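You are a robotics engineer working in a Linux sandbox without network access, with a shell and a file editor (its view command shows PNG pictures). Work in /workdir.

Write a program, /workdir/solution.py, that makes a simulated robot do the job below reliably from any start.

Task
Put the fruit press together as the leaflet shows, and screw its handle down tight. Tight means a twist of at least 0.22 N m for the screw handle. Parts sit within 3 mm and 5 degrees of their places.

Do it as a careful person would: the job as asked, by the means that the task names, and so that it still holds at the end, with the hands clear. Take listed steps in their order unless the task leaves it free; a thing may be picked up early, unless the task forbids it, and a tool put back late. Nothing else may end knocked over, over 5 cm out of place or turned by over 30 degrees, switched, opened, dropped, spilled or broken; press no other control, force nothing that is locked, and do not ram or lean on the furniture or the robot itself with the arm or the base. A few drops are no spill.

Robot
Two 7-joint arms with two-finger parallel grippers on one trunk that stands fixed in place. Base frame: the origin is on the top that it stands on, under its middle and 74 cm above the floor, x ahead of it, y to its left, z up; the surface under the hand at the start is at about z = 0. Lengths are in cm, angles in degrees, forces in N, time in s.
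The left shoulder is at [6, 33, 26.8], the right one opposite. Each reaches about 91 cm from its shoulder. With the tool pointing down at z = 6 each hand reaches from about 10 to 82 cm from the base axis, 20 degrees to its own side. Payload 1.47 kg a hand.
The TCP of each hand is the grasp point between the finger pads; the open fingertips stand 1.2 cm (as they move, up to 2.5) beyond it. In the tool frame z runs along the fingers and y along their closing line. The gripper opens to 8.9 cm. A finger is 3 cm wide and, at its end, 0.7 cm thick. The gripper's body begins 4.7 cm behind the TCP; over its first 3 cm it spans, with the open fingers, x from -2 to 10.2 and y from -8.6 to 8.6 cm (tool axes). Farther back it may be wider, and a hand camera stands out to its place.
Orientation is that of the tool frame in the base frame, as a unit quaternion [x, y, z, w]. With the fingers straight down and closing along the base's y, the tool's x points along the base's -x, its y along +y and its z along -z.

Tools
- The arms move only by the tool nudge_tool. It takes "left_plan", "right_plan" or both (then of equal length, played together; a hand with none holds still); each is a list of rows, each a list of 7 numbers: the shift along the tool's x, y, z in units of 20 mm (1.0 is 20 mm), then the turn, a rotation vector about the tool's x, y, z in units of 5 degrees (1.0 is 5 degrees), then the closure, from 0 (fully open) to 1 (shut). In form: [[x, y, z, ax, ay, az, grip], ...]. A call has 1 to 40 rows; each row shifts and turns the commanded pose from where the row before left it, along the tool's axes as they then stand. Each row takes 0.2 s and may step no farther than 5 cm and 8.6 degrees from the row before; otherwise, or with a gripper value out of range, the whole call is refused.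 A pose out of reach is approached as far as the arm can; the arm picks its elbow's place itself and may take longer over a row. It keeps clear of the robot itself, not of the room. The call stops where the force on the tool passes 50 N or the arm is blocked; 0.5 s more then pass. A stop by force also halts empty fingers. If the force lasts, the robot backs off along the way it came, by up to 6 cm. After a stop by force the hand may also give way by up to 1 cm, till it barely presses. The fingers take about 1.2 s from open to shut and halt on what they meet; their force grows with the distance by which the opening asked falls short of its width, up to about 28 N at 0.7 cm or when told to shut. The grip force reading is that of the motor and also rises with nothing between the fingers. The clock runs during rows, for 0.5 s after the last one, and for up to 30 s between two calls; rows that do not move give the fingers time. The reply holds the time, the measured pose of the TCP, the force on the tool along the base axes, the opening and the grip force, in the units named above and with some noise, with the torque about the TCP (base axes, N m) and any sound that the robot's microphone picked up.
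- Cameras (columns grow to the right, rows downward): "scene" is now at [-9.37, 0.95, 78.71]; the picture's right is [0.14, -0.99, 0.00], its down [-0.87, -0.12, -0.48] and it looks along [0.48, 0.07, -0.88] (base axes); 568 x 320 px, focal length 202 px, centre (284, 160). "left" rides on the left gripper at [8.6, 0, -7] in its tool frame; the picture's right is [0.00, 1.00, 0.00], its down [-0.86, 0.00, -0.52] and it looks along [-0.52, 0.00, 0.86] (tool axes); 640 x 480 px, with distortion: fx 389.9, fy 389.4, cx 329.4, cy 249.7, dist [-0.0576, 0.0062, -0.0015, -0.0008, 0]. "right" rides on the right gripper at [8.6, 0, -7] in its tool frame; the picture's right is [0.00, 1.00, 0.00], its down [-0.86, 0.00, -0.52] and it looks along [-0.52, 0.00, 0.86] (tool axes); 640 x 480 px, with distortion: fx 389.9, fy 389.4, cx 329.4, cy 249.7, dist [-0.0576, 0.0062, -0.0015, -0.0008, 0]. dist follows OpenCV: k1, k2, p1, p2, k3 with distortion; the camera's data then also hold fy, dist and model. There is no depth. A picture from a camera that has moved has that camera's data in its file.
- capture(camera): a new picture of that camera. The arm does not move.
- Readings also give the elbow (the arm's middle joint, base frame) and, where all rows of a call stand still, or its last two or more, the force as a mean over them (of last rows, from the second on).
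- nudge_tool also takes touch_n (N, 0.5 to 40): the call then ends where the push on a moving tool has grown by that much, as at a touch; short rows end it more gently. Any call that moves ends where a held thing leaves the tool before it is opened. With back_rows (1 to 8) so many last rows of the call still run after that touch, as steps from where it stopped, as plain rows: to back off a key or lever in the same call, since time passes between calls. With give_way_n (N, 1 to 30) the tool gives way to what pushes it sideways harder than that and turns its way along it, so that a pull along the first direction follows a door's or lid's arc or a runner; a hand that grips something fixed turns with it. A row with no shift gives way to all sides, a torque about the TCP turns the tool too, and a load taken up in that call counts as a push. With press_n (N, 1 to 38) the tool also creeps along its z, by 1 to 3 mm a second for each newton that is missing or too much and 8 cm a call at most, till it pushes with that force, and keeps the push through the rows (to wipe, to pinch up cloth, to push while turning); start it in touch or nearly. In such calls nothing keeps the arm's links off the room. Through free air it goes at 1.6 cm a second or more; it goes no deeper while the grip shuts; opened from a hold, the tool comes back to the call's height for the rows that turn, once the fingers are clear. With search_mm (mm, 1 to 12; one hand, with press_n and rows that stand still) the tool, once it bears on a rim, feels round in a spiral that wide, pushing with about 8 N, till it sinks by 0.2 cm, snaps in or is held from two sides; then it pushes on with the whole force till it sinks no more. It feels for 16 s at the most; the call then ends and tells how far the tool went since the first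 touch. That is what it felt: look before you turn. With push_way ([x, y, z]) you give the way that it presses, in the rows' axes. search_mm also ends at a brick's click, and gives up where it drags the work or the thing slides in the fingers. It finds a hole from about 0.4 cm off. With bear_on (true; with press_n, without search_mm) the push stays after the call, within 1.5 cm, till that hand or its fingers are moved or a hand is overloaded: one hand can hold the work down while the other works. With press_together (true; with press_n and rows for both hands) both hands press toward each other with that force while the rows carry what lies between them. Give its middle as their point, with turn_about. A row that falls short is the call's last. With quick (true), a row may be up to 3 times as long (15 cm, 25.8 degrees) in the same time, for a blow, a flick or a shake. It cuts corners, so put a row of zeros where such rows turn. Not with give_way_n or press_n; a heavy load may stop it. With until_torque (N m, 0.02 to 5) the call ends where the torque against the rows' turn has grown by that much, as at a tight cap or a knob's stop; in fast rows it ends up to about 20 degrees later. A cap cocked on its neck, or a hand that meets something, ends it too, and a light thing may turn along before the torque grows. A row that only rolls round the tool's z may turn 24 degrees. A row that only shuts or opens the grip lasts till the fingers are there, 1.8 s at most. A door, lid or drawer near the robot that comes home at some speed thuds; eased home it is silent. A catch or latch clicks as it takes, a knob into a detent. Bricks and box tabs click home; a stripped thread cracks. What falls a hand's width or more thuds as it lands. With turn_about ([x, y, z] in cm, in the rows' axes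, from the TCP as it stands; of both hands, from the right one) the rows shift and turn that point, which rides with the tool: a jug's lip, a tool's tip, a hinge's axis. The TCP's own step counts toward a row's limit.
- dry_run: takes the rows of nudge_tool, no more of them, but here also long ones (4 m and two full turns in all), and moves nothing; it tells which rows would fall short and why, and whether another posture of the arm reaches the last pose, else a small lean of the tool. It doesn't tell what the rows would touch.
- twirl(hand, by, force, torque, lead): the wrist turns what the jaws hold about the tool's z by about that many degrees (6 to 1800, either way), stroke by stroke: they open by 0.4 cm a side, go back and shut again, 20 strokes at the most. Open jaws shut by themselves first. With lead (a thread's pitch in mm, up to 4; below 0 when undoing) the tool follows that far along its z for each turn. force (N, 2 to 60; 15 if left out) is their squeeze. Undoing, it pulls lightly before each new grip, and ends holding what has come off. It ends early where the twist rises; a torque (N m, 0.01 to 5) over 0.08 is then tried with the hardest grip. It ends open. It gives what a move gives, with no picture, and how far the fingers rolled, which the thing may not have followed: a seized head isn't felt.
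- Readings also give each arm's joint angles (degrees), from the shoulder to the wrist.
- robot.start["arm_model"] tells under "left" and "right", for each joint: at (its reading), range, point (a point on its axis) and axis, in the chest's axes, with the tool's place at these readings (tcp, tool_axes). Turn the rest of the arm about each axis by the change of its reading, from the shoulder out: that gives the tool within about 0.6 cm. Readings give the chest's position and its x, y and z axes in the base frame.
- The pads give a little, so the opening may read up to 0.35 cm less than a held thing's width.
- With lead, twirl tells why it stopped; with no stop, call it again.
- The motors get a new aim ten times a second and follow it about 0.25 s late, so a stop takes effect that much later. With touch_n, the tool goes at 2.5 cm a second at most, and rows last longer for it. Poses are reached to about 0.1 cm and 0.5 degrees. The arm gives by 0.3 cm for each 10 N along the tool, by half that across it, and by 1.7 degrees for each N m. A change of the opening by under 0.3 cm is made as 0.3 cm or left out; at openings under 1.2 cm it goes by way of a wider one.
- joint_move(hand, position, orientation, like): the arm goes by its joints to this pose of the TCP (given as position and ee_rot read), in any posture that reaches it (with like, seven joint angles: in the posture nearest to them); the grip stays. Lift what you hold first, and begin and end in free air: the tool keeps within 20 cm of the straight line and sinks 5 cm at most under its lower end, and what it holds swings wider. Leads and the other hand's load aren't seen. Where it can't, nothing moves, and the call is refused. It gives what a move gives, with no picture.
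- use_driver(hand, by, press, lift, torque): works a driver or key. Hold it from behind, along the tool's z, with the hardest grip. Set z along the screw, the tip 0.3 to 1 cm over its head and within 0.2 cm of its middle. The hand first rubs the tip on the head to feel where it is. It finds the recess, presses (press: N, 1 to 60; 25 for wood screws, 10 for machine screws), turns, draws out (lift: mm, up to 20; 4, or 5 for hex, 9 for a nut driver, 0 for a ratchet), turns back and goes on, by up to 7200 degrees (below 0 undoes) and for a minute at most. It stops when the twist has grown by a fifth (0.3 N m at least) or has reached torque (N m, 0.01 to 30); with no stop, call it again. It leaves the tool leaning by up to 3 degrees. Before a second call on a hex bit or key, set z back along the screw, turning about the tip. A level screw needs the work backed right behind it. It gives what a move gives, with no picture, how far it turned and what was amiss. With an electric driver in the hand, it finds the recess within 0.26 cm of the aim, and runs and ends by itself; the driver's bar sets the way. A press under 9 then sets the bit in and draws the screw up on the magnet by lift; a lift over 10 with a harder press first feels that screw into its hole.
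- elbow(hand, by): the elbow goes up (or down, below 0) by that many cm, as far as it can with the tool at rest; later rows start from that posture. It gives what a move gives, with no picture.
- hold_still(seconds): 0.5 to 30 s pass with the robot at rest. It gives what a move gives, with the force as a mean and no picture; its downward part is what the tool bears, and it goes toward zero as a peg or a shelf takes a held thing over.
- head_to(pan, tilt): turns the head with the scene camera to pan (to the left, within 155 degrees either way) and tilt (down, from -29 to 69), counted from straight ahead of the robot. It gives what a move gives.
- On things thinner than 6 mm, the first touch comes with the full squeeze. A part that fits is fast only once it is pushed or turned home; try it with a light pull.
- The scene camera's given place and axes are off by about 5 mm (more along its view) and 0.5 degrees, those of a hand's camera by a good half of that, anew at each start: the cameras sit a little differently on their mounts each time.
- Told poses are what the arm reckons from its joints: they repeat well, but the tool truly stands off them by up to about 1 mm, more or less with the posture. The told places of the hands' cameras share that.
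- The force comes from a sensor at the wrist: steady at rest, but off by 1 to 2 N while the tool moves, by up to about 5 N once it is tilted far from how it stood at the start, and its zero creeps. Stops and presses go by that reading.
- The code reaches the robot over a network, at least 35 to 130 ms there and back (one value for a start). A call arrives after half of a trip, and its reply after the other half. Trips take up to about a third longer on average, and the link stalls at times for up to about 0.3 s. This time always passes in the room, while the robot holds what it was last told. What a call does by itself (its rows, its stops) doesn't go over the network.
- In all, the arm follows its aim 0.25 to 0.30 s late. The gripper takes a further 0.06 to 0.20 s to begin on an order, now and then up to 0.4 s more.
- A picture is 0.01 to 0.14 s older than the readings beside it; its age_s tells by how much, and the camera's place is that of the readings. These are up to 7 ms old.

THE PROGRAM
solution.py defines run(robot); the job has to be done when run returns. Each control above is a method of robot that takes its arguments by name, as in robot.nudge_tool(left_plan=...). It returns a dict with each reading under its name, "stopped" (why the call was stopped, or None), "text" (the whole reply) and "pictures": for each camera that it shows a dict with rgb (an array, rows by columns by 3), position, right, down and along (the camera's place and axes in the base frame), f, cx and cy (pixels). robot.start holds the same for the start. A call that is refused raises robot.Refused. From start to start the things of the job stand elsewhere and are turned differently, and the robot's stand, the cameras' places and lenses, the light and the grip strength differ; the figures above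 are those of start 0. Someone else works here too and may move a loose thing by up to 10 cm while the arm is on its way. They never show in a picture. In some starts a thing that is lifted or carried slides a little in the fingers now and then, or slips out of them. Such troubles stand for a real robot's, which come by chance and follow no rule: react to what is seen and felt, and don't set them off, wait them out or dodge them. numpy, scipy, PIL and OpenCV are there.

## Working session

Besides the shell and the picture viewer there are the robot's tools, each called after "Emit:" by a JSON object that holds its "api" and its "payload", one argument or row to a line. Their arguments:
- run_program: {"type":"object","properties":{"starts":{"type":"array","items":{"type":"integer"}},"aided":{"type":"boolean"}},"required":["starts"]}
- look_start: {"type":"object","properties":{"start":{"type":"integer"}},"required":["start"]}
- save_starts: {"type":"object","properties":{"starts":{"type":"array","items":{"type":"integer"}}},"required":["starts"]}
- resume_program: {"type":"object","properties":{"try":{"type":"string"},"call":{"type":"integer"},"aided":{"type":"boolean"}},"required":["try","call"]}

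Start 0 reads:
time: 0.0
left_position: [35.82, 15.8, 35.23]
left_ee_rot: [0.0, 1.0, 0.0, 0.0]
left_ft_force: [0.0, 0.0, 0.0]
left_moment: [0.0, 0.0, 0.0]
left_grip_width: 8.88
left_grip_force: 0.1
left_joint angles: [61.6, -28.8, -23.6, 120.9, -11.1, 85.9, -138.5]
left_elbow: [3.12, 42.68, 54.8]
right_position: [37.09, -12.6, 30.8]
right_ee_rot: [0.0, 1.0, 0.0, 0.0]
right_ft_force: [0.0, 0.0, 0.0]
right_moment: [0.0, 0.0, 0.0]
right_grip_width: 8.88
right_grip_force: 0.0
right_joint angles: [52.2, -21.9, -15.8, 124.5, -5.9, 76.7, -141.2]
right_elbow: [3.29, -38.81, 55.89]
chest position: [0.0, 0.02, 26.8]
chest axes: [[1.0, 0.0, 0.0], [0.0, 1.0, 0.0], [0.0, 0.0, 1.0]]
head pan, tilt: [8.1, 61.2]
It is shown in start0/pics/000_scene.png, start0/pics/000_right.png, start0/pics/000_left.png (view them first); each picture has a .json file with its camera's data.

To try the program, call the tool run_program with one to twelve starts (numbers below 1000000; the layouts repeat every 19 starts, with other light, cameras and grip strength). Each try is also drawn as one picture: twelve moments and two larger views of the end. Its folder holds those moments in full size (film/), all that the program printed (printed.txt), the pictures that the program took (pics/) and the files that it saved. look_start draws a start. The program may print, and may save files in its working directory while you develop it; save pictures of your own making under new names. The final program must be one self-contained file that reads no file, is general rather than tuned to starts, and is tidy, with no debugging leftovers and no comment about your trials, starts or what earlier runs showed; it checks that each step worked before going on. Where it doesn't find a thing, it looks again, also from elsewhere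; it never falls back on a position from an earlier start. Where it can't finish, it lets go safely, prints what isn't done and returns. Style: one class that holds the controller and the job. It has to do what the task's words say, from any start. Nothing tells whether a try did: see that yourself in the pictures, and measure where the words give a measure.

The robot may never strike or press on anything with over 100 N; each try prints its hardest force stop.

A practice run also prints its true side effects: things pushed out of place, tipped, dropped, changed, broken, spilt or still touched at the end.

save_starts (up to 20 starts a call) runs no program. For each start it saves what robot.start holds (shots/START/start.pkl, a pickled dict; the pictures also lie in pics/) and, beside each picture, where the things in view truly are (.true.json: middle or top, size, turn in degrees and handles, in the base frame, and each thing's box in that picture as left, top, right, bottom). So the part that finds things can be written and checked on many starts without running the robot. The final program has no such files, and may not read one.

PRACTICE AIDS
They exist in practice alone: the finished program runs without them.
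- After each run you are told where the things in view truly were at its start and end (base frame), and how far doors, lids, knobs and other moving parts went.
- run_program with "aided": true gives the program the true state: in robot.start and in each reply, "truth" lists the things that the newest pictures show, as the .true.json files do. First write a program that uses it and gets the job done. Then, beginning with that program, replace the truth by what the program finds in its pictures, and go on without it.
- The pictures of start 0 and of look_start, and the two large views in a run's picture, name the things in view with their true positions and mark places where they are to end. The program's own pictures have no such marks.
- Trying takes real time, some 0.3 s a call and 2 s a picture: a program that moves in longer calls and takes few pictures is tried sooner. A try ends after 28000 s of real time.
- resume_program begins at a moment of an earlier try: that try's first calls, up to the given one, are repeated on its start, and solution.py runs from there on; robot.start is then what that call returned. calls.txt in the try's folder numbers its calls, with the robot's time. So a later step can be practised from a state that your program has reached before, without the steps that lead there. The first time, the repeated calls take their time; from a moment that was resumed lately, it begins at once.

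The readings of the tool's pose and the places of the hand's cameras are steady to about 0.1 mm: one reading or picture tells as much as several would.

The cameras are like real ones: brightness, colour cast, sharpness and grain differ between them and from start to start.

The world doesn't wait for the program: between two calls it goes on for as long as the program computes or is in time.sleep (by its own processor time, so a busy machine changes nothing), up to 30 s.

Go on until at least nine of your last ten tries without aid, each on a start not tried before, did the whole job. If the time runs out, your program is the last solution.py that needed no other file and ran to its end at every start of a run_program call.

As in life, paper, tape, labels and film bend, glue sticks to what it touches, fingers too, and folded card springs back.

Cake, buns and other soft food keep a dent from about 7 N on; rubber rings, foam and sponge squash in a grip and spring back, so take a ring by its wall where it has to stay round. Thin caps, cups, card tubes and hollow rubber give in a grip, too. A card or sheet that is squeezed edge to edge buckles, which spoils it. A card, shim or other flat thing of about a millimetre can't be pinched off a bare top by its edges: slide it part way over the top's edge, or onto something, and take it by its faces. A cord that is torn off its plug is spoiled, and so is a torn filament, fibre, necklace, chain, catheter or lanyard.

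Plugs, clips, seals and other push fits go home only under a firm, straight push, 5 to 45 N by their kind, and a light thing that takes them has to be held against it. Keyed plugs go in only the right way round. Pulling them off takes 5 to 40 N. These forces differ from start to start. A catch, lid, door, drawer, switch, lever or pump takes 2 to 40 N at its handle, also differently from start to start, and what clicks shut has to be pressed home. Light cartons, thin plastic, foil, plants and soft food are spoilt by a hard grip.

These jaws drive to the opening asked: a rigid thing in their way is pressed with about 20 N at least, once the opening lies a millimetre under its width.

```bash
cd /workdir; ls -laR . | head -50; cat start0/pics/*.json
```

```text
.:
total 16
drwxr-xr-x  4 agent agent 4096 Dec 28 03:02 .
drwxr-xr-x 22 root  root  4096 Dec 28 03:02 ..
drwxr-xr-x  2 agent agent 4096 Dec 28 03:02 pics
drwxr-xr-x  3 agent agent 4096 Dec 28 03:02 start0

./pics:
total 8
drwxr-xr-x 2 agent agent 4096 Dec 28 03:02 .
drwxr-xr-x 4 agent agent 4096 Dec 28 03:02 ..

./start0:
total 12
drwxr-xr-x 3 agent agent 4096 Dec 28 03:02 .
drwxr-xr-x 4 agent agent 4096 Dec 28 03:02 ..
drwxr-xr-x 2 agent agent 4096 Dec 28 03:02 pics

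./start0/pics:
total 1248
drwxr-xr-x 2 agent agent   4096 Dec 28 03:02 .
drwxr-xr-x 3 agent agent   4096 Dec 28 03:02 ..
-rw-r--r-- 1 agent agent    273 Jan  1  1970 000_left.json
-rw-r--r-- 1 agent agent 457793 Jan  1  1970 000_left.png
-rw-r--r-- 1 agent agent    272 Jan  1  1970 000_right.json
-rw-r--r-- 1 agent agent 477211 Jan  1  1970 000_right.png
-rw-r--r-- 1 agent agent    194 Jan  1  1970 000_scene.json
-rw-r--r-- 1 agent agent 316483 Jan  1  1970 000_scene.png
{"position": [27.25, 15.81, 42.17], "right": [0.0008, 1.0, 0.0004], "down": [0.8565, -0.0009, 0.5161], "along": [0.5161, -0.0001, -0.8565], "f": 389.9, "cx": 329.4, "cy": 249.7, "fy": 389.4, "dist": [-0.0576, 0.0062, -0.0015, -0.0008, 0], "model": "radial", "age_s": 0.029}{"position": [28.46, -12.57, 37.77], "right": [0.0008, 1.0, 0.0009], "down": [0.8563, -0.0012, 0.5165], "along": [0.5165, 0.0004, -0.8563], "f": 389.9, "cx": 329.4, "cy": 249.7, "fy": 389.4, "dist": [-0.0576, 0.0062, -0.0015, -0.0008, 0], "model": "radial", "age_s": 0.05}{"position": [-9.37, 0.95, 78.71], "right": [0.1416, -0.9899, 0.0], "down": [-0.8674, -0.1241, -0.4819], "along": [0.4771, 0.0683, -0.8762], "f": 201.7, "cx": 284.0, "cy": 160.0, "age_s": 0.044}
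```

View /workdir/start0/pics/000_scene.png

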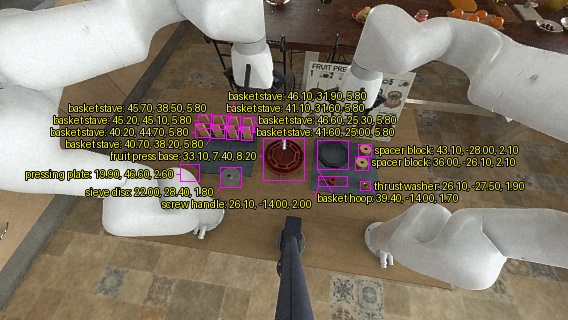

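View /workdir/start0/pics/000_right.png

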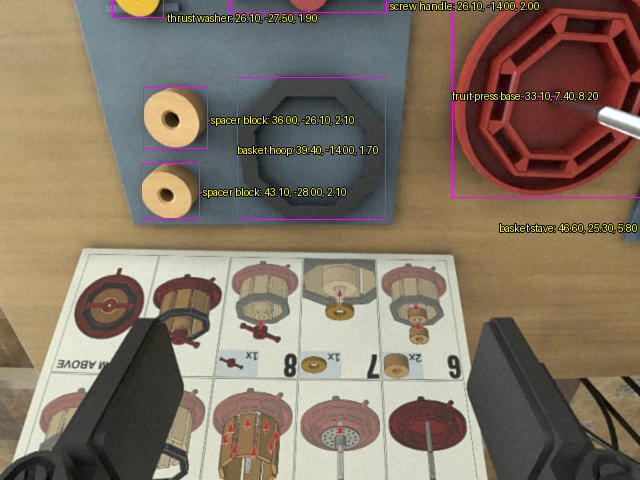

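View /workdir/start0/pics/000_left.png

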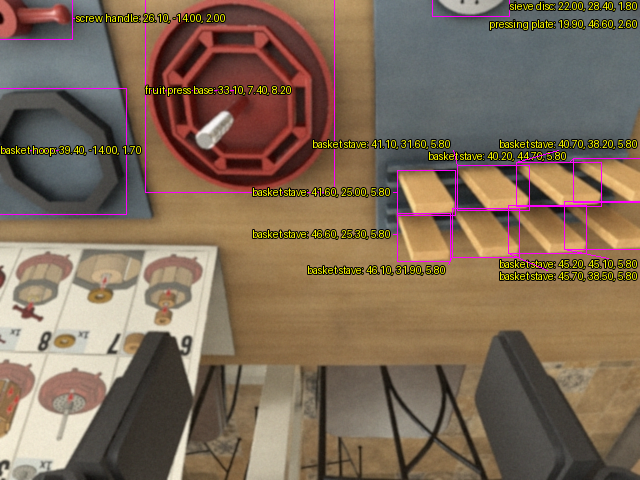

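Emit:
{"api": "save_starts", "payload": {
  "starts": [0,1,2,3,4,5,6,7,8,9,10,11,12,13,14,15,16,17,18]
}}

```text
shots/0: start.pkl, pics/000_scene.true.json, pics/000_right.true.json, pics/000_left.true.json
shots/1: start.pkl, pics/000_scene.true.json, pics/000_right.true.json, pics/000_left.true.json
shots/2: start.pkl, pics/000_scene.true.json, pics/000_right.true.json, pics/000_left.true.json
shots/3: start.pkl, pics/000_scene.true.json, pics/000_right.true.json, pics/000_left.true.json
shots/4: start.pkl, pics/000_scene.true.json, pics/000_right.true.json, pics/000_left.true.json
shots/5: start.pkl, pics/000_scene.true.json, pics/000_right.true.json, pics/000_left.true.json
shots/6: start.pkl, pics/000_scene.true.json, pics/000_right.true.json, pics/000_left.true.json
shots/7: start.pkl, pics/000_scene.true.json, pics/000_right.true.json, pics/000_left.true.json
shots/8: start.pkl, pics/000_scene.true.json, pics/000_right.true.json, pics/000_left.true.json
shots/9: start.pkl, pics/000_scene.true.json, pics/000_right.true.json, pics/000_left.true.json
shots/10: start.pkl, pics/000_scene.true.json, pics/000_right.true.json, pics/000_left.true.json
shots/11: start.pkl, pics/000_scene.true.json, pics/000_right.true.json, pics/000_left.true.json
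shots/12: start.pkl, pics/000_scene.true.json, pics/000_right.true.json, pics/000_left.true.json
shots/13: start.pkl, pics/000_scene.true.json, pics/000_right.true.json, pics/000_left.true.json
shots/14: start.pkl, pics/000_scene.true.json, pics/000_right.true.json, pics/000_left.true.json
shots/15: start.pkl, pics/000_scene.true.json, pics/000_right.true.json, pics/000_left.true.json
shots/16: start.pkl, pics/000_scene.true.json, pics/000_right.true.json, pics/000_left.true.json
shots/17: start.pkl, pics/000_scene.true.json, pics/000_right.true.json, pics/000_left.true.json
shots/18: start.pkl, pics/000_scene.true.json, pics/000_right.true.json, pics/000_left.true.json
```

```bash
cd /workdir; nproc; free -g; python3 -V; python3 -c "import cv2,scipy,numpy;print(cv2.__version__,scipy.__version__,numpy.__version__)"; pip list 2>/dev/null | head -50
```

```text
2
               total        used        free      shared  buff/cache   available
Mem:               3           0           3           0           0           3
Swap:              0           0           0
Python 3.13.15
4.12.0 1.16.1 2.3.5
```

```bash
cd /workdir; ls shots/0 shots/0/pics; cat shots/0/pics/000_scene.true.json; python3 -c "
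import pickle
s=pickle.load(open('shots/0/start.pkl','rb'))
for k,v in s.items():
    if k=='pictures':
        for c,p in v.items(): print(c,{a:(b if a!='rgb' else b.shape) for a,b in p.items()})
    else: print(k,':',v)
"
```

```text
shots/0:
pics
start.pkl

shots/0/pics:
000_left.json
000_left.png
000_left.true.json
000_right.json
000_right.png
000_right.true.json
000_scene.json
000_scene.png
000_scene.true.json
{"time_s": 0.0, "things": [{"name": "fruit press base", "centre": [33.1, 7.4, 8.2], "size": [17.6, 19.4, 16.3], "yaw": -91.0, "tilt": 0, "foot_top_z": [0.0, 16.3], "box": [263, 138, 304, 180]}, {"name": "basket stave", "centre": [40.2, 44.7, 5.8], "size": [3.6, 1.0, 10.0], "yaw": -86.0, "tilt": 0, "foot_top_z": [0.8, 10.8], "box": [195, 123, 210, 137]}, {"name": "basket stave", "centre": [40.7, 38.2, 5.8], "size": [3.6, 1.0, 10.0], "yaw": -86.0, "tilt": 0, "foot_top_z": [0.8, 10.8], "box": [210, 124, 224, 138]}, {"name": "basket stave", "centre": [41.1, 31.6, 5.8], "size": [3.6, 1.0, 10.0], "yaw": -86.0, "tilt": 0, "foot_top_z": [0.8, 10.8], "box": [226, 125, 238, 139]}, {"name": "basket stave", "centre": [41.6, 25.0, 5.8], "size": [3.6, 1.0, 10.0], "yaw": -86.0, "tilt": 0, "foot_top_z": [0.8, 10.8], "box": [241, 126, 252, 140]}, {"name": "basket stave", "centre": [45.2, 45.1, 5.8], "size": [3.6, 1.0, 10.0], "yaw": -86.0, "tilt": 0, "foot_top_z": [0.8, 10.8], "box": [198, 114, 211, 128]}, {"name": "basket stave", "centre": [45.7, 38.5, 5.8], "size": [3.6, 1.0, 10.0], "yaw": -86.0, "tilt": 0, "foot_top_z": [0.8, 10.8], "box": [213, 115, 226, 129]}, {"name": "basket stave", "centre": [46.1, 31.9, 5.8], "size": [3.6, 1.0, 10.0], "yaw": -86.0, "tilt": 0, "foot_top_z": [0.8, 10.8], "box": [228, 116, 240, 130]}, {"name": "basket stave", "centre": [46.6, 25.3, 5.8],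 "size": [3.6, 1.0, 10.0], "yaw": -86.0, "tilt": 0, "foot_top_z": [0.8, 10.8], "box": [243, 117, 254, 131]}, {"name": "basket hoop", "centre": [39.4, -14.0, 1.7], "size": [13.2, 13.2, 1.7], "yaw": -90.0, "tilt": 0, "foot_top_z": [0.8, 2.5], "box": [317, 140, 348, 169]}, {"name": "sieve disc", "centre": [22.0, 28.4, 1.8], "size": [8.6, 8.6, 2.4], "yaw": -102.0, "tilt": 9, "foot_top_z": [-0.2, 3.8], "box": [220, 167, 241, 187]}, {"name": "pressing plate", "centre": [19.9, 46.6, 2.6], "size": [9.6, 9.6, 4.0], "yaw": -76.0, "tilt": 7, "foot_top_z": [-0.1, 5.2], "box": [180, 164, 199, 181]}, {"name": "spacer block", "centre": [43.1, -28.0, 2.1], "size": [4.8, 4.8, 2.6], "yaw": -90.0, "tilt": 0, "foot_top_z": [0.8, 3.4], "box": [358, 144, 371, 156]}, {"name": "spacer block", "centre": [36.0, -26.1, 2.1], "size": [4.8, 4.8, 2.6], "yaw": -105.0, "tilt": 0, "foot_top_z": [0.8, 3.4], "box": [355, 157, 368, 170]}, {"name": "thrust washer", "centre": [26.1, -27.5, 1.9], "size": [3.8, 3.8, 0.6], "yaw": -90.0, "tilt": 0, "foot_top_z": [1.6, 2.2], "box": [360, 181, 370, 190]}, {"name": "screw handle", "centre": [26.1, -14.0, 2.0], "size": [12.0, 3.4, 2.4], "yaw": -90.0, "tilt": 0, "foot_top_z": [0.8, 3.2], "box": [318, 176, 347, 186]}]}stopped : None
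text : time: 0.0
left_position: [35.82, 15.8, 35.23]
left_ee_rot: [0.0, 1.0, 0.0, 0.0]
left_ft_force: [0.0, 0.0, 0.0]
left_moment: [0.0, 0.0, 0.0]
left_grip_width: 8.88
left_grip_force: 0.1
left_joint angles: [61.6, -28.8, -23.6, 120.9, -11.1, 85.9, -138.5]
left_elbow: [3.12, 42.68, 54.8]
right_position: [37.09, -12.6, 30.8]
right_ee_rot: [0.0, 1.0, 0.0, 0.0]
right_ft_force: [0.0, 0.0, 0.0]
right_moment: [0.0, 0.0, 0.0]
right_grip_width: 8.88
right_grip_force: 0.0
right_joint angles: [52.2, -21.9, -15.8, 124.5, -5.9, 76.7, -141.2]
right_elbow: [3.29, -38.81, 55.89]
chest position: [0.0, 0.02, 26.8]
chest axes: [[1.0, 0.0, 0.0], [0.0, 1.0, 0.0], [0.0, 0.0, 1.0]]
head pan, tilt: [8.1, 61.2]
time : 0.0
left_position : [35.82, 15.8, 35.23]
left_ee_rot : [0.0, 1.0, 0.0, 0.0]
left_ft_force : [0.0, 0.0, 0.0]
left_moment : [0.0, 0.0, 0.0]
left_grip_width : 8.88
left_grip_force : 0.1
left_joint angles : [61.6, -28.8, -23.6, 120.9, -11.1, 85.9, -138.5]
left_elbow : [3.12, 42.68, 54.8]
right_position : [37.09, -12.6, 30.8]
right_ee_rot : [0.0, 1.0, 0.0, 0.0]
right_ft_force : [0.0, 0.0, 0.0]
right_moment : [0.0, 0.0, 0.0]
right_grip_width : 8.88
right_grip_force : 0.0
right_joint angles : [52.2, -21.9, -15.8, 124.5, -5.9, 76.7, -141.2]
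right_elbow : [3.29, -38.81, 55.89]
chest position : [0.0, 0.02, 26.8]
chest axes : [[1.0, 0.0, 0.0], [0.0, 1.0, 0.0], [0.0, 0.0, 1.0]]
head pan, tilt : [8.1, 61.2]
scene {'position': array([-9.37,  0.95, 78.71]), 'right': array([ 0.1416, -0.9899,  0.    ]), 'down': array([-0.8674, -0.1241, -0.4819]), 'along': array([ 0.4771,  0.0683, -0.8762]), 'f': 201.7, 'cx': 284.0, 'cy': 160.0, 'age_s': 0.044, 'rgb': (320, 568, 3)}
right {'position': array([ 28.46, -12.57,  37.77]), 'right': array([8.e-04, 1.e+00, 9.e-04]), 'down': array([ 0.8563, -0.0012,  0.5165]), 'along': array([ 5.165e-01,  4.000e-04, -8.563e-01]), 'f': 389.9, 'cx': 329.4, 'cy': 249.7, 'fy': 389.4, 'dist': array([-0.0576,  0.0062, -0.0015, -0.0008,  0.    ]), 'model': 'radial', 'age_s': 0.05, 'rgb': (480, 640, 3)}
left {'position': array([27.25, 15.81, 42.17]), 'right': array([8.e-04, 1.e+00, 4.e-04]), 'down': array([ 0.8565, -0.0009,  0.5161]), 'along': array([ 5.161e-01, -1.000e-04, -8.565e-01]), 'f': 389.9, 'cx': 329.4, 'cy': 249.7, 'fy': 389.4, 'dist': array([-0.0576,  0.0062, -0.0015, -0.0008,  0.    ]), 'model': 'radial', 'age_s': 0.029, 'rgb': (480, 640, 3)}
arm_model : {'left': {'at': [61.59, -28.78, -23.57, 120.95, -11.13, 85.87, -138.52], 'range': [[-175.0, 175.0], [-116.0, 118.0], [-175.0, 175.0], [-3.0, 181.0], [-175.0, 175.0], [-95.0, 178.0], [-175.0, 175.0]], 'point': [[6.0, 33.0, 0.0], [6.0, 33.0, 0.0], [-0.71, 45.41, 25.68], [3.14, 42.7, 28.0], [30.14, 20.83, 33.11], [30.14, 20.83, 33.11], [35.83, 15.8, 23.41]], 'axis': [[0.0, 0.0, -1.0], [0.8796, 0.4757, 0.0], [0.2291, -0.4235, -0.8764], [0.6395, 0.7443, -0.1926], [-0.7472, 0.6606, 0.0722], [0.6624, 0.7492, -0.0001], [0.0002, -0.0001, 1.0]], 'slides': [False, False, False, False, False, False, False], 'tcp': [35.82, 15.8, 8.43], 'tool_axes': [[-1.0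, 0.0, 0.0002], [0.0, 1.0, 0.0001], [-0.0002, 0.0001, -1.0]]}, 'right': {'at': [52.16, -21.85, -15.78, 124.49, -5.95, 76.65, -141.15], 'range': [[-175.0, 175.0], [-116.0, 118.0], [-175.0, 175.0], [-3.0, 181.0], [-175.0, 175.0], [-95.0, 178.0], [-175.0, 175.0]], 'point': [[6.0, -33.0, 0.0], [6.0, -33.0, 0.0], [-0.69, -41.61, 27.2], [3.31, -38.79, 29.08], [31.16, -17.4, 28.69], [31.16, -17.4, 28.69], [37.08, -12.62, 18.99]], 'axis': [[0.0, 0.0, 1.0], [-0.7898, 0.6134, 0.0], [-0.2283, -0.294, 0.9281], [-0.6052, 0.7896, 0.1012], [0.7579, 0.6104, -0.2303], [-0.6271, 0.7789, 0.0004], [0.0001, 0.0007, -1.0]], 'slides': [False, False, False, False, False, False, False], 'tcp': [37.08, -12.61, 4.01], 'tool_axes': [[-1.0, 0.0002, -0.0001], [0.0002, 1.0, 0.0007], [0.0001, 0.0007, -1.0]]}}
```

```bash
cd /workdir; python3 -c "
import cv2,numpy as np
ims=[cv2.imread(f'shots/{i}/pics/000_scene.png') for i in range(19)]
ims.append(ims[0]*0)
for k in range(2):
    rows=[np.hstack(ims[k*10+j*2:k*10+j*2+2]) for j in range(5)]
    cv2.imwrite(f'/tmp/m{k}.png',np.vstack(rows))
"
```

```text
(no output)
```

View /tmp/m0.png

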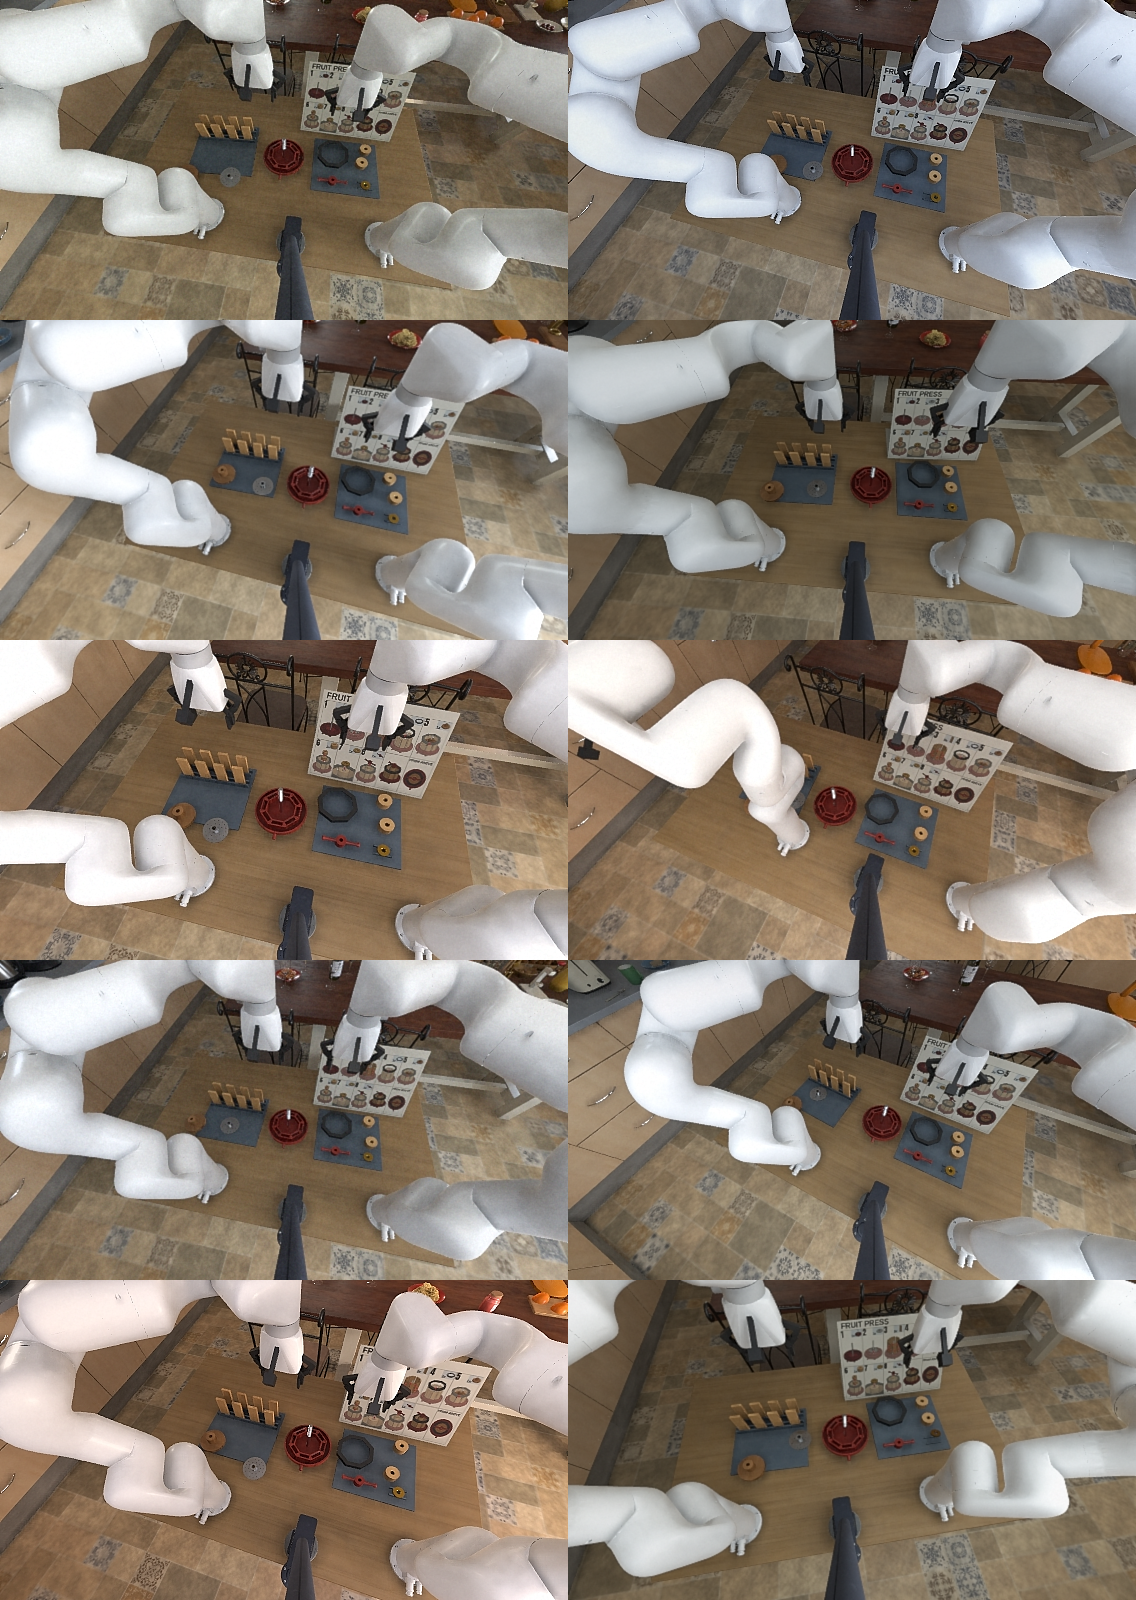

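```bash
cd /workdir; python3 -c "
import json,pickle
for i in range(19):
    s=pickle.load(open(f'shots/{i}/start.pkl','rb'))
    T={}
    t=json.load(open(f'shots/{i}/pics/000_scene.true.json'))['things']
    print(i,len(t),s['left_position'],s['right_position'],s['chest position'],s['head pan, tilt'],s['left_ee_rot'],s['right_ee_rot'])
    st=[x for x in t if x['name']=='basket stave']
    print('   staves',len(st),st[0]['size'],st[0]['yaw'],[x['centre'][:2] for x in st])
    print('   ','; '.join(f\"{x['name'].split()[-1]} {x['centre']} {x['size']} y{x['yaw']:.0f} t{x['tilt']}\" for x in t if x['name']!='basket stave'))
"
```

```text
0 16 [35.82, 15.8, 35.23] [37.09, -12.6, 30.8] [0.0, 0.02, 26.8] [8.1, 61.2] [0.0, 1.0, 0.0, 0.0] [0.0, 1.0, 0.0, 0.0]
   staves 8 [3.6, 1.0, 10.0] -86.0 [[40.2, 44.7], [40.7, 38.2], [41.1, 31.6], [41.6, 25.0], [45.2, 45.1], [45.7, 38.5], [46.1, 31.9], [46.6, 25.3]]
    base [33.1, 7.4, 8.2] [17.6, 19.4, 16.3] y-91 t0; hoop [39.4, -14.0, 1.7] [13.2, 13.2, 1.7] y-90 t0; disc [22.0, 28.4, 1.8] [8.6, 8.6, 2.4] y-102 t9; plate [19.9, 46.6, 2.6] [9.6, 9.6, 4.0] y-76 t7; block [43.1, -28.0, 2.1] [4.8, 4.8, 2.6] y-90 t0; block [36.0, -26.1, 2.1] [4.8, 4.8, 2.6] y-105 t0; washer [26.1, -27.5, 1.9] [3.8, 3.8, 0.6] y-90 t0; handle [26.1, -14.0, 2.0] [12.0, 3.4, 2.4] y-90 t0
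1 16 [42.04, 35.74, 29.36] [38.45, -7.33, 35.72] [-0.01, -0.01, 26.8] [14.0, 62.2] [0.0, 1.0, 0.0, 0.0] [0.0, 1.0, 0.0, 0.0]
   staves 8 [3.6, 1.0, 10.0] -90.0 [[34.6, 48.4], [34.6, 41.8], [34.6, 35.2], [34.6, 28.6], [39.6, 48.4], [39.6, 41.8], [39.6, 35.2], [39.6, 28.6]]
    base [26.6, 11.0, 8.2] [17.6, 19.4, 16.3] y-88 t0; hoop [34.4, -9.0, 1.7] [13.2, 13.2, 1.7] y-90 t0; disc [21.0, 26.6, 2.0] [8.6, 8.6, 2.4] y89 t0; plate [19.3, 43.0, 2.8] [9.6, 9.6, 4.0] y70 t0; block [38.1, -23.0, 2.1] [4.8, 4.8, 2.6] y-90 t0; block [29.8, -23.0, 2.1] [4.8, 4.8, 2.6] y-90 t0; washer [21.3, -24.2, 1.9] [3.8, 3.8, 0.6] y11 t0; handle [21.1, -9.0, 2.0] [12.0, 3.4, 2.4] y-90 t0
2 16 [36.73, 13.64, 36.66] [35.5, -16.53, 32.5] [0.0, 0.0, 26.78] [14.1, 60.4] [0.0, 1.0, -0.001, 0.0] [0.0, 1.0, 0.0, 0.0]
   staves 8 [3.6, 1.0, 10.0] -88.0 [[41.2, 39.3], [41.5, 32.7], [41.8, 26.1], [42.0, 19.5], [46.2, 39.5], [46.5, 32.9], [46.8, 26.3], [47.0, 19.7]]
    base [31.4, 2.0, 8.2] [17.6, 19.4, 16.3] y-90 t0; hoop [40.1, -18.3, 1.7] [13.2, 13.2, 1.7] y169 t0; disc [28.2, 20.2, 2.0] [8.6, 8.6, 2.4] y-68 t0; plate [29.6, 38.1, 2.8] [9.6, 9.6, 4.0] y83 t0; block [43.5, -30.8, 2.1] [4.8, 4.8, 2.6] y2 t0; block [34.8, -33.0, 2.1] [4.8, 4.8, 2.6] y-90 t0; washer [26.1, -32.5, 1.9] [3.8, 3.8, 0.6] y-90 t0; handle [26.1, -19.0, 2.0] [12.0, 3.4, 2.4] y-90 t0
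3 16 [37.27, 11.96, 31.89] [31.35, -23.46, 38.29] [-0.01, 0.0, 26.81] [4.4, 59.1] [0.002, 1.0, 0.001, 0.001] [-0.001, 1.0, 0.001, 0.0]
   staves 8 [3.6, 1.0, 10.0] -89.0 [[41.4, 35.6], [41.6, 29.0], [41.7, 22.4], [41.8, 15.8], [46.4, 35.7], [46.5, 29.1], [46.7, 22.5], [46.8, 15.9]]
    base [32.4, -4.2, 8.2] [17.6, 19.4, 16.3] y-88 t0; hoop [41.3, -27.3, 1.7] [13.2, 13.2, 1.7] y-87 t0; disc [30.8, 18.7, 2.0] [8.6, 8.6, 2.4] y-89 t0; plate [27.7, 37.3, 2.8] [9.6, 9.6, 4.0] y145 t0; block [43.1, -38.0, 2.1] [4.8, 4.8, 2.6] y-90 t0; block [34.8, -38.0, 2.1] [4.8, 4.8, 2.6] y-90 t0; washer [26.1, -37.5, 1.9] [3.8, 3.8, 0.6] y-90 t0; handle [26.1, -24.0, 2.0] [12.0, 3.4, 2.4] y-90 t0
4 16 [35.42, 29.79, 36.35] [38.5, -7.23, 34.42] [0.01, 0.01, 26.82] [12.7, 58.4] [0.0, 1.0, 0.0, 0.001] [0.001, 1.0, -0.001, -0.001]
   staves 8 [3.6, 1.0, 10.0] -88.0 [[40.3, 49.1], [40.5, 42.5], [40.8, 35.9], [41.0, 29.3], [45.3, 49.3], [45.5, 42.7], [45.8, 36.1], [46.0, 29.5]]
    base [31.4, 12.0, 8.2] [17.6, 19.4, 16.3] y-90 t0; hoop [39.8, -6.4, 1.7] [13.2, 13.2, 1.7] y-166 t0; disc [21.3, 31.8, 1.8] [8.6, 8.6, 2.4] y-89 t8; plate [23.7, 44.9, 2.8] [9.6, 9.6, 4.0] y30 t0; block [44.3, -22.2, 2.1] [4.8, 4.8, 2.6] y163 t0; block [34.8, -23.0, 2.1] [4.8, 4.8, 2.6] y-90 t0; washer [26.1, -22.5, 1.9] [3.8, 3.8, 0.6] y-90 t0; handle [26.1, -9.0, 2.0] [12.0, 3.4, 2.4] y-90 t0
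5 16 [6.83, 73.04, 31.61] [38.75, 5.36, 31.01] [-0.0, -0.01, 26.79] [21.2, 62.0] [0.0, 1.0, 0.0, 0.0] [0.0, 1.0, 0.0, -0.001]
   staves 8 [3.6, 1.0, 10.0] -86.0 [[29.9, 60.1], [30.3, 53.5], [30.8, 46.9], [31.2, 40.3], [34.9, 60.4], [35.3, 53.8], [35.8, 47.2], [36.2, 40.6]]
    base [21.4, 22.0, 8.2] [17.6, 19.4, 16.3] y-90 t0; hoop [28.5, 4.0, 1.7] [13.2, 13.2, 1.7] y-13 t0; disc [19.2, 39.6, 2.0] [8.6, 8.6, 2.4] y-128 t0; plate [10.9, 53.4, 2.6] [9.6, 9.6, 4.0] y-56 t8; block [33.1, -13.0, 2.1] [4.8, 4.8, 2.6] y-90 t0; block [23.3, -13.2, 2.1] [4.8, 4.8, 2.6] y134 t0; washer [16.1, -12.5, 1.9] [3.8, 3.8, 0.6] y-90 t0; handle [16.1, 1.0, 2.0] [12.0, 3.4, 2.4] y-90 t0
6 16 [36.0, 15.42, 38.6] [38.2, -8.73, 37.06] [0.01, 0.0, 26.82] [9.8, 58.7] [0.0, 1.0, 0.0, 0.0] [0.0, 1.0, 0.0, 0.0]
   staves 8 [3.6, 1.0, 10.0] -91.0 [[40.5, 43.2], [40.5, 36.6], [40.4, 30.0], [40.4, 23.4], [45.5, 43.1], [45.5, 36.5], [45.4, 29.9], [45.4, 23.3]]
    base [32.7, 7.4, 8.2] [17.6, 19.4, 16.3] y-92 t0; hoop [39.4, -14.0, 1.7] [13.2, 13.2, 1.7] y-90 t0; disc [30.4, 33.8, 2.0] [8.6, 8.6, 2.4] y92 t0; plate [28.6, 49.9, 2.5] [9.6, 9.6, 4.0] y26 t6; block [43.1, -28.0, 2.1] [4.8, 4.8, 2.6] y-90 t0; block [32.7, -28.7, 2.1] [4.8, 4.8, 2.6] y155 t0; washer [26.1, -27.5, 1.9] [3.8, 3.8, 0.6] y-90 t0; handle [26.1, -14.0, 2.0] [12.0, 3.4, 2.4] y-90 t0
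7 16 [36.26, 28.81, 34.88] [38.78, -5.52, 30.93] [0.01, 0.01, 26.8] [26.3, 59.8] [0.0, 1.0, 0.001, 0.0] [0.001, 1.0, 0.0, 0.0]
   staves 8 [3.6, 1.0, 10.0] -94.0 [[42.5, 51.4], [42.0, 44.8], [41.4, 38.2], [40.9, 31.7], [47.4, 51.0], [46.9, 44.4], [46.4, 37.9], [45.9, 31.3]]
    base [32.7, 10.1, 8.2] [17.6, 19.4, 16.3] y-91 t0; hoop [39.4, -9.0, 1.7] [13.2, 13.2, 1.7] y-90 t0; disc [35.8, 45.1, 2.0] [8.6, 8.6, 2.4] y175 t0; plate [23.8, 52.7, 2.7] [9.6, 9.6, 4.0] y-174 t9; block [41.8, -22.0, 2.1] [4.8, 4.8, 2.6] y16 t0; block [34.8, -23.0, 2.1] [4.8, 4.8, 2.6] y-90 t0; washer [26.1, -22.5, 1.9] [3.8, 3.8, 0.6] y-90 t0; handle [26.1, -9.0, 2.0] [12.0, 3.4, 2.4] y-90 t0
8 16 [35.44, 16.68, 33.3] [38.37, -7.62, 28.29] [0.0, 0.01, 26.82] [16.9, 59.8] [0.0, 1.0, 0.001, 0.001] [-0.002, 1.0, -0.002, 0.0]
   staves 8 [3.6, 1.0, 10.0] -90.0 [[39.6, 43.4], [39.6, 36.8], [39.6, 30.2], [39.6, 23.6], [44.6, 43.4], [44.6, 36.8], [44.6, 30.2], [44.6, 23.6]]
    base [33.3, 6.7, 8.2] [17.6, 19.4, 16.3] y-90 t0; hoop [37.7, -11.0, 1.7] [13.2, 13.2, 1.7] y2 t0; disc [20.1, 23.1, 1.8] [8.6, 8.6, 2.4] y35 t8; plate [26.1, 42.6, 2.8] [9.6, 9.6, 4.0] y77 t0; block [44.3, -27.1, 2.1] [4.8, 4.8, 2.6] y-123 t0; block [32.2, -24.6, 2.1] [4.8, 4.8, 2.6] y178 t0; washer [26.1, -27.5, 1.9] [3.8, 3.8, 0.6] y-90 t0; handle [26.1, -14.0, 2.0] [12.0, 3.4, 2.4] y-90 t0
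9 16 [37.24, 12.04, 38.9] [36.49, -28.39, 32.33] [-0.0, 0.0, 26.8] [-8.4, 62.4] [0.001, 1.0, 0.0, 0.0] [0.0, 1.0, -0.001, 0.0]
   staves 8 [3.6, 1.0, 10.0] -91.0 [[41.6, 33.7], [41.4, 27.1], [41.2, 20.5], [41.1, 13.9], [46.6, 33.6], [46.4, 27.0], [46.2, 20.4], [46.1, 13.8]]
    base [31.5, -4.7, 8.2] [17.6, 19.4, 16.3] y-91 t0; hoop [41.5, -24.1, 1.7] [13.2, 13.2, 1.7] y100 t0; disc [34.1, 12.7, 2.0] [8.6, 8.6, 2.4] y-179 t0; plate [25.0, 30.4, 2.8] [9.6, 9.6, 4.0] y-8 t0; block [43.1, -38.0, 2.1] [4.8, 4.8, 2.6] y-90 t0; block [34.8, -38.0, 2.1] [4.8, 4.8, 2.6] y-90 t0; washer [28.5, -39.4, 1.7] [3.8, 3.8, 0.6] y-73 t18; handle [26.1, -24.0, 2.0] [12.0, 3.4, 2.4] y-90 t0
10 16 [41.42, 20.67, 32.17] [36.81, -13.37, 31.33] [-0.0, 0.0, 26.79] [15.9, 59.1] [0.0, 1.0, 0.0, 0.0] [0.0, 1.0, 0.0, 0.0]
   staves 8 [3.6, 1.0, 10.0] -90.0 [[39.6, 43.4], [39.6, 36.8], [39.6, 30.2], [39.6, 23.6], [44.6, 43.4], [44.6, 36.8], [44.6, 30.2], [44.6, 23.6]]
    base [32.5, 7.3, 8.2] [17.6, 19.4, 16.3] y-91 t0; hoop [38.6, -10.3, 1.7] [13.2, 13.2, 1.7] y-4 t0; disc [24.0, 24.2, 2.0] [8.6, 8.6, 2.4] y64 t0; plate [29.9, 46.8, 2.8] [9.6, 9.6, 4.0] y70 t0; block [43.5, -29.3, 2.1] [4.8, 4.8, 2.6] y-54 t0; block [34.8, -28.0, 2.1] [4.8, 4.8, 2.6] y-90 t0; washer [26.1, -27.5, 1.9] [3.8, 3.8, 0.6] y-90 t0; handle [26.1, -14.0, 2.0] [12.0, 3.4, 2.4] y-90 t0
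11 16 [38.37, 7.95, 34.03] [41.92, -26.23, 33.35] [0.02, -0.0, 26.8] [10.0, 60.4] [0.0, 1.0, 0.0, 0.0] [0.0, 1.0, -0.001, 0.0]
   staves 8 [3.6, 1.0, 10.0] -85.0 [[40.3, 36.0], [40.8, 29.4], [41.4, 22.8], [41.9, 16.2], [45.3, 36.4], [45.8, 29.8], [46.3, 23.2], [46.9, 16.6]]
    base [32.7, -2.7, 8.2] [17.6, 19.4, 16.3] y-92 t0; hoop [40.8, -21.5, 1.7] [13.2, 13.2, 1.7] y-80 t0; disc [26.6, 17.7, 2.0] [8.6, 8.6, 2.4] y172 t0; plate [20.0, 32.6, 2.5] [9.6, 9.6, 4.0] y-43 t7; block [43.1, -38.0, 2.1] [4.8, 4.8, 2.6] y-90 t0; block [32.7, -33.4, 2.1] [4.8, 4.8, 2.6] y71 t0; washer [26.1, -37.5, 1.9] [3.8, 3.8, 0.6] y-90 t0; handle [26.1, -24.0, 2.0] [12.0, 3.4, 2.4] y-90 t0
12 16 [34.41, 18.71, 37.91] [37.16, -12.34, 30.57] [0.01, 0.0, 26.81] [12.5, 59.6] [0.0, 1.0, 0.0, 0.0] [0.0, 1.0, 0.0, 0.0]
   staves 8 [3.6, 1.0, 10.0] -90.0 [[39.6, 43.4], [39.6, 36.8], [39.6, 30.2], [39.6, 23.6], [44.6, 43.4], [44.6, 36.8], [44.6, 30.2], [44.6, 23.6]]
    base [31.4, 7.0, 8.2] [17.6, 19.4, 16.3] y-90 t0; hoop [37.3, -11.4, 1.7] [13.2, 13.2, 1.7] y-176 t0; disc [24.2, 21.7, 2.0] [8.6, 8.6, 2.4] y180 t0; plate [20.0, 44.7, 2.6] [9.6, 9.6, 4.0] y-88 t7; block [44.1, -25.7, 2.1] [4.8, 4.8, 2.6] y78 t0; block [35.3, -24.4, 2.1] [4.8, 4.8, 2.6] y102 t0; washer [26.1, -27.5, 1.9] [3.8, 3.8, 0.6] y-90 t0; handle [26.1, -14.0, 2.0] [12.0, 3.4, 2.4] y-90 t0
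13 16 [39.28, 40.0, 29.4] [46.19, -3.0, 33.81] [-0.0, -0.01, 26.82] [17.2, 58.4] [0.0, 1.0, 0.0, 0.001] [0.0, 1.0, 0.0, 0.001]
   staves 8 [3.6, 1.0, 10.0] -90.0 [[39.6, 53.4], [39.6, 46.8], [39.6, 40.2], [39.6, 33.6], [44.6, 53.4], [44.6, 46.8], [44.6, 40.2], [44.6, 33.6]]
    base [33.5, 16.3, 8.2] [17.6, 19.4, 16.3] y-83 t0; hoop [37.5, -4.4, 1.7] [13.2, 13.2, 1.7] y-175 t0; disc [28.3, 33.2, 2.0] [8.6, 8.6, 2.4] y71 t0; plate [26.1, 56.9, 2.8] [9.6, 9.6, 4.0] y-155 t0; block [43.1, -18.0, 2.1] [4.8, 4.8, 2.6] y-90 t0; block [34.1, -16.2, 2.1] [4.8, 4.8, 2.6] y-146 t0; washer [26.1, -17.5, 1.9] [3.8, 3.8, 0.6] y-90 t0; handle [26.1, -4.0, 2.0] [12.0, 3.4, 2.4] y-90 t0
14 16 [35.99, 15.44, 37.68] [38.03, -9.43, 34.28] [-0.01, -0.0, 26.79] [12.7, 59.2] [0.0, 1.0, 0.0, 0.0] [0.0, 1.0, 0.0, 0.0]
   staves 8 [3.6, 1.0, 10.0] -90.0 [[39.6, 43.4], [39.6, 36.8], [39.6, 30.2], [39.6, 23.6], [44.6, 43.4], [44.6, 36.8], [44.6, 30.2], [44.6, 23.6]]
    base [31.8, 6.0, 8.2] [17.6, 19.4, 16.3] y-90 t0; hoop [42.2, -16.0, 1.7] [13.2, 13.2, 1.7] y3 t0; disc [29.9, 24.3, 2.0] [8.6, 8.6, 2.4] y76 t0; plate [29.7, 45.2, 2.8] [9.6, 9.6, 4.0] y85 t0; block [44.7, -29.3, 2.1] [4.8, 4.8, 2.6] y104 t0; block [34.8, -28.0, 2.1] [4.8, 4.8, 2.6] y-90 t0; washer [26.1, -27.5, 1.9] [3.8, 3.8, 0.6] y-90 t0; handle [26.1, -14.0, 2.0] [12.0, 3.4, 2.4] y-90 t0
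15 16 [45.51, 39.78, 32.22] [49.51, -6.29, 34.69] [-0.01, 0.01, 26.8] [15.7, 61.9] [0.0, 1.0, 0.0, 0.001] [0.0, 1.0, 0.0, 0.0]
   staves 7 [3.6, 1.0, 10.0] -90.0 [[34.6, 41.8], [34.6, 35.2], [34.6, 28.6], [39.6, 48.4], [39.6, 41.8], [39.6, 35.2], [39.6, 28.6]]
    base [27.3, 11.3, 8.2] [17.6, 19.4, 16.3] y-83 t0; hoop [33.8, -9.9, 1.7] [13.2, 13.2, 1.7] y92 t0; disc [20.2, 33.7, 2.0] [8.6, 8.6, 2.4] y14 t0; block [38.5, -24.2, 2.1] [4.8, 4.8, 2.6] y12 t0; block [27.6, -22.7, 2.1] [4.8, 4.8, 2.6] y-20 t0; washer [21.1, -22.5, 1.9] [3.8, 3.8, 0.6] y-90 t0; handle [21.1, -9.0, 2.0] [12.0, 3.4, 2.4] y-90 t0; leaflet [55.7, -11.8, 13.3] [42.0, 19.3, 26.5] y-86 t0; rack [29.6, 38.5, 1.3] [28.0, 26.0, 2.6] y-90 t0
16 16 [39.9, 23.45, 29.3] [38.89, -4.61, 28.82] [-0.0, -0.02, 26.8] [22.1, 60.1] [0.0, 1.0, 0.0, 0.0] [0.0, 1.0, 0.0, 0.0]
   staves 8 [3.6, 1.0, 10.0] -90.0 [[39.6, 48.4], [39.6, 41.8], [39.6, 35.2], [39.6, 28.6], [44.6, 48.4], [44.6, 41.8], [44.6, 35.2], [44.6, 28.6]]
    base [33.1, 11.5, 8.2] [17.6, 19.4, 16.3] y-85 t0; hoop [39.4, -9.0, 1.7] [13.2, 13.2, 1.7] y-90 t0; disc [20.4, 30.9, 1.8] [8.6, 8.6, 2.4] y-34 t9; plate [28.2, 48.3, 2.8] [9.6, 9.6, 4.0] y56 t0; block [43.1, -23.0, 2.1] [4.8, 4.8, 2.6] y-90 t0; block [34.8, -23.0, 2.1] [4.8, 4.8, 2.6] y-90 t0; washer [26.1, -22.5, 1.9] [3.8, 3.8, 0.6] y-90 t0; handle [26.1, -9.0, 2.0] [12.0, 3.4, 2.4] y-90 t0
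17 16 [33.69, 31.68, 36.05] [39.05, -3.35, 31.34] [-0.0, 0.01, 26.8] [20.2, 61.4] [0.0, 1.0, 0.0, 0.0] [0.001, 1.0, 0.0, 0.0]
   staves 8 [3.6, 1.0, 10.0] -89.0 [[35.4, 49.3], [35.5, 42.7], [35.7, 36.2], [35.9, 29.6], [40.4, 49.5], [40.5, 42.9], [40.7, 36.3], [40.9, 29.7]]
    base [26.4, 12.0, 8.2] [17.6, 19.4, 16.3] y-90 t0; hoop [35.0, -8.5, 1.7] [13.2, 13.2, 1.7] y-91 t0; disc [27.9, 28.7, 2.0] [8.6, 8.6, 2.4] y-16 t0; plate [19.8, 52.4, 2.8] [9.6, 9.6, 4.0] y46 t0; block [38.5, -22.5, 2.1] [4.8, 4.8, 2.6] y-91 t0; block [28.8, -21.0, 2.1] [4.8, 4.8, 2.6] y105 t0; washer [21.5, -21.8, 1.9] [3.8, 3.8, 0.6] y-91 t0; handle [21.7, -8.3, 2.0] [12.0, 3.4, 2.4] y-91 t0
18 16 [36.97, 12.92, 33.83] [36.74, -13.49, 31.17] [0.0, 0.01, 26.8] [14.4, 63.2] [0.0, 1.0, 0.0, 0.0] [0.0, 1.0, 0.0, 0.0]
   staves 8 [3.6, 1.0, 10.0] -90.0 [[34.6, 38.4], [34.6, 31.8], [34.6, 25.2], [34.6, 18.6], [39.6, 38.4], [39.6, 31.8], [39.6, 25.2], [39.6, 18.6]]
    base [28.2, 1.3, 8.2] [17.6, 19.4, 16.3] y-88 t0; hoop [34.7, -18.8, 1.7] [13.2, 13.2, 1.7] y-90 t0; disc [17.6, 21.5, 2.0] [8.6, 8.6, 2.4] y-135 t0; plate [17.8, 37.0, 2.8] [9.6, 9.6, 4.0] y-106 t0; block [38.3, -32.9, 2.1] [4.8, 4.8, 2.6] y-90 t0; block [31.1, -30.6, 2.1] [4.8, 4.8, 2.6] y-58 t0; washer [21.4, -32.3, 1.9] [3.8, 3.8, 0.6] y-90 t0; handle [21.4, -18.8, 2.0] [12.0, 3.4, 2.4] y-90 t0
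```

```bash
mkdir -p /workdir/dev; cd /workdir; cat > dev/base.py <<'EOF'
import numpy as np, cv2, pickle
from scipy.spatial.transform import Rotation as Rot
np.set_printoptions(precision=3, suppress=True, linewidth=200)
DOWN = np.diag([-1.0, 1.0, -1.0])
def Rz(d): return Rot.from_euler('z', d, degrees=True).as_matrix()
def Ry(d): return Rot.from_euler('y', d, degrees=True).as_matrix()
def Rx(d): return Rot.from_euler('x', d, degrees=True).as_matrix()
CAM = np.array([8.6,0,-7.0]); ALONG=np.array([-0.516,0,0.8565])
class B:
    def __init__(s, robot):
        s.r = robot; s.last = robot.start
        s.grip = {h: 0.0 if robot.start[h+'_grip_width']>8.7 else 1.0 for h in ('left','right')}
        s.n=0
    def pose(s, h):
        return np.array(s.last[h+'_position'],float), Rot.from_quat(s.last[h+'_ee_rot']).as_matrix()
    def rows(s, p0,R0,p1,R1,g,step=4.0,turn=8.0,n=None):
        rv = Rot.from_matrix(R0.T@R1).as_rotvec()
        if n is None: n = max(1,int(np.ceil(max(np.linalg.norm(p1-p0)/step, np.degrees(np.linalg.norm(rv))/turn))))
        out=[]; R=R0; dR=Rot.from_rotvec(rv/n).as_matrix()
        for i in range(n):
            out.append([*(R.T@(p1-p0)/n/2.0), *(np.degrees(rv)/n/5.0), g]); R=R@dR
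        return [[float(v) for v in r] for r in out]
    def move(s,h,p,R=None,g=None,step=4.0,turn=8.0,verbose=True,**kw):
        p0,R0=s.pose(h)
        if R is None: R=R0
        if g is not None: s.grip[h]=g
        rows=s.rows(p0,R0,np.array(p,float),R,s.grip[h],step,turn)
        for i in range(0,len(rows),40):
            s.last=s.r.nudge_tool(**{h+'_plan':rows[i:i+40]},**kw)
            if s.last['stopped']: break
        if verbose:
            q,Q=s.pose(h)
            print('move',h,np.array(p,float),'err',q-p,'rot',np.degrees(Rot.from_matrix(Q@R.T).as_rotvec()),'F',s.last[h+'_ft_force'],'M',s.last[h+'_moment'],'w',s.last[h+'_grip_width'],s.last[h+'_grip_force'],'J',s.last[h+'_joint angles'],'t',s.last['time'],s.last['stopped'])
        return s.last
    def snap(s,cam,name):
        r=s.r.capture(camera=cam); s.last={**s.last,**r}
        pic=r['pictures'][cam]
        pickle.dump({'pic':pic,'truth':r.get('truth'),'text':r['text']},open(name+'.pkl','wb'))
        cv2.imwrite(name+'.png',pic['rgb'][...,::-1])
        return pic
    def view(s,h,target,dist,R):
        cam=np.array(target,float)-dist*(R@ALONG)
        return s.move(h,cam-R@CAM,R)
EOF
cat > dev/e1.py <<'EOF'
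def run(robot):
    b=B(robot)
    print(robot.start.get('truth'))
    r=b.move('right',[34,-16,28],Ry(-30)@DOWN)
    print(r['text']); print(r.keys(), r['pictures'].keys())
    b.snap('right','leaf0')
    b.move('right',[42,-16,24],Ry(-35)@DOWN)
    b.snap('right','leaf1')
    b.move('right',[46,-8,22],Ry(-35)@DOWN); b.snap('right','leaf2')
    b.move('right',[46,-26,22],Ry(-35)@DOWN); b.snap('right','leaf3')
    b.move('right',[46,-26,14],Ry(-30)@DOWN); b.snap('right','leaf4')
    b.move('right',[46,-10,14],Ry(-30)@DOWN); b.snap('right','leaf5')
    b.move('right',[36,-16,25],DOWN)
    b.view('right',[26.1,-14,2],18,Ry(10)@DOWN); b.snap('right','handle')
    b.view('right',[26.1,-27.5,2],17,Ry(10)@DOWN); b.snap('right','washer')
    b.view('right',[39.4,-26,2],19,Ry(10)@DOWN); b.snap('right','blocks')
    b.view('right',[39.4,-14,2],20,Ry(10)@DOWN); b.snap('right','hoop')
    b.move('right',[30,-25,25],DOWN)
    b.move('left',[34,7.4,22],DOWN); b.snap('left','base0')
    b.move('left',[34,7.4,24],Ry(25)@DOWN); b.snap('left','base1')
    b.move('left',[34,32,20],DOWN); b.snap('left','rack0')
    b.move('left',[34,32,16],Ry(-15)@DOWN); b.snap('left','rack1')
    b.view('left',[22,28.4,2],20,Ry(10)@DOWN); b.snap('left','disc')
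    b.move('left',[24,35,20],DOWN)
    b.view('left',[19.9,46.6,2],21,Ry(10)@DOWN); b.snap('left','plate')
    b.move('left',[24,35,25],DOWN)
    b.snap('scene','scene')
EOF
cat dev/base.py dev/e1.py > solution.py
```

```text
(no output)
```

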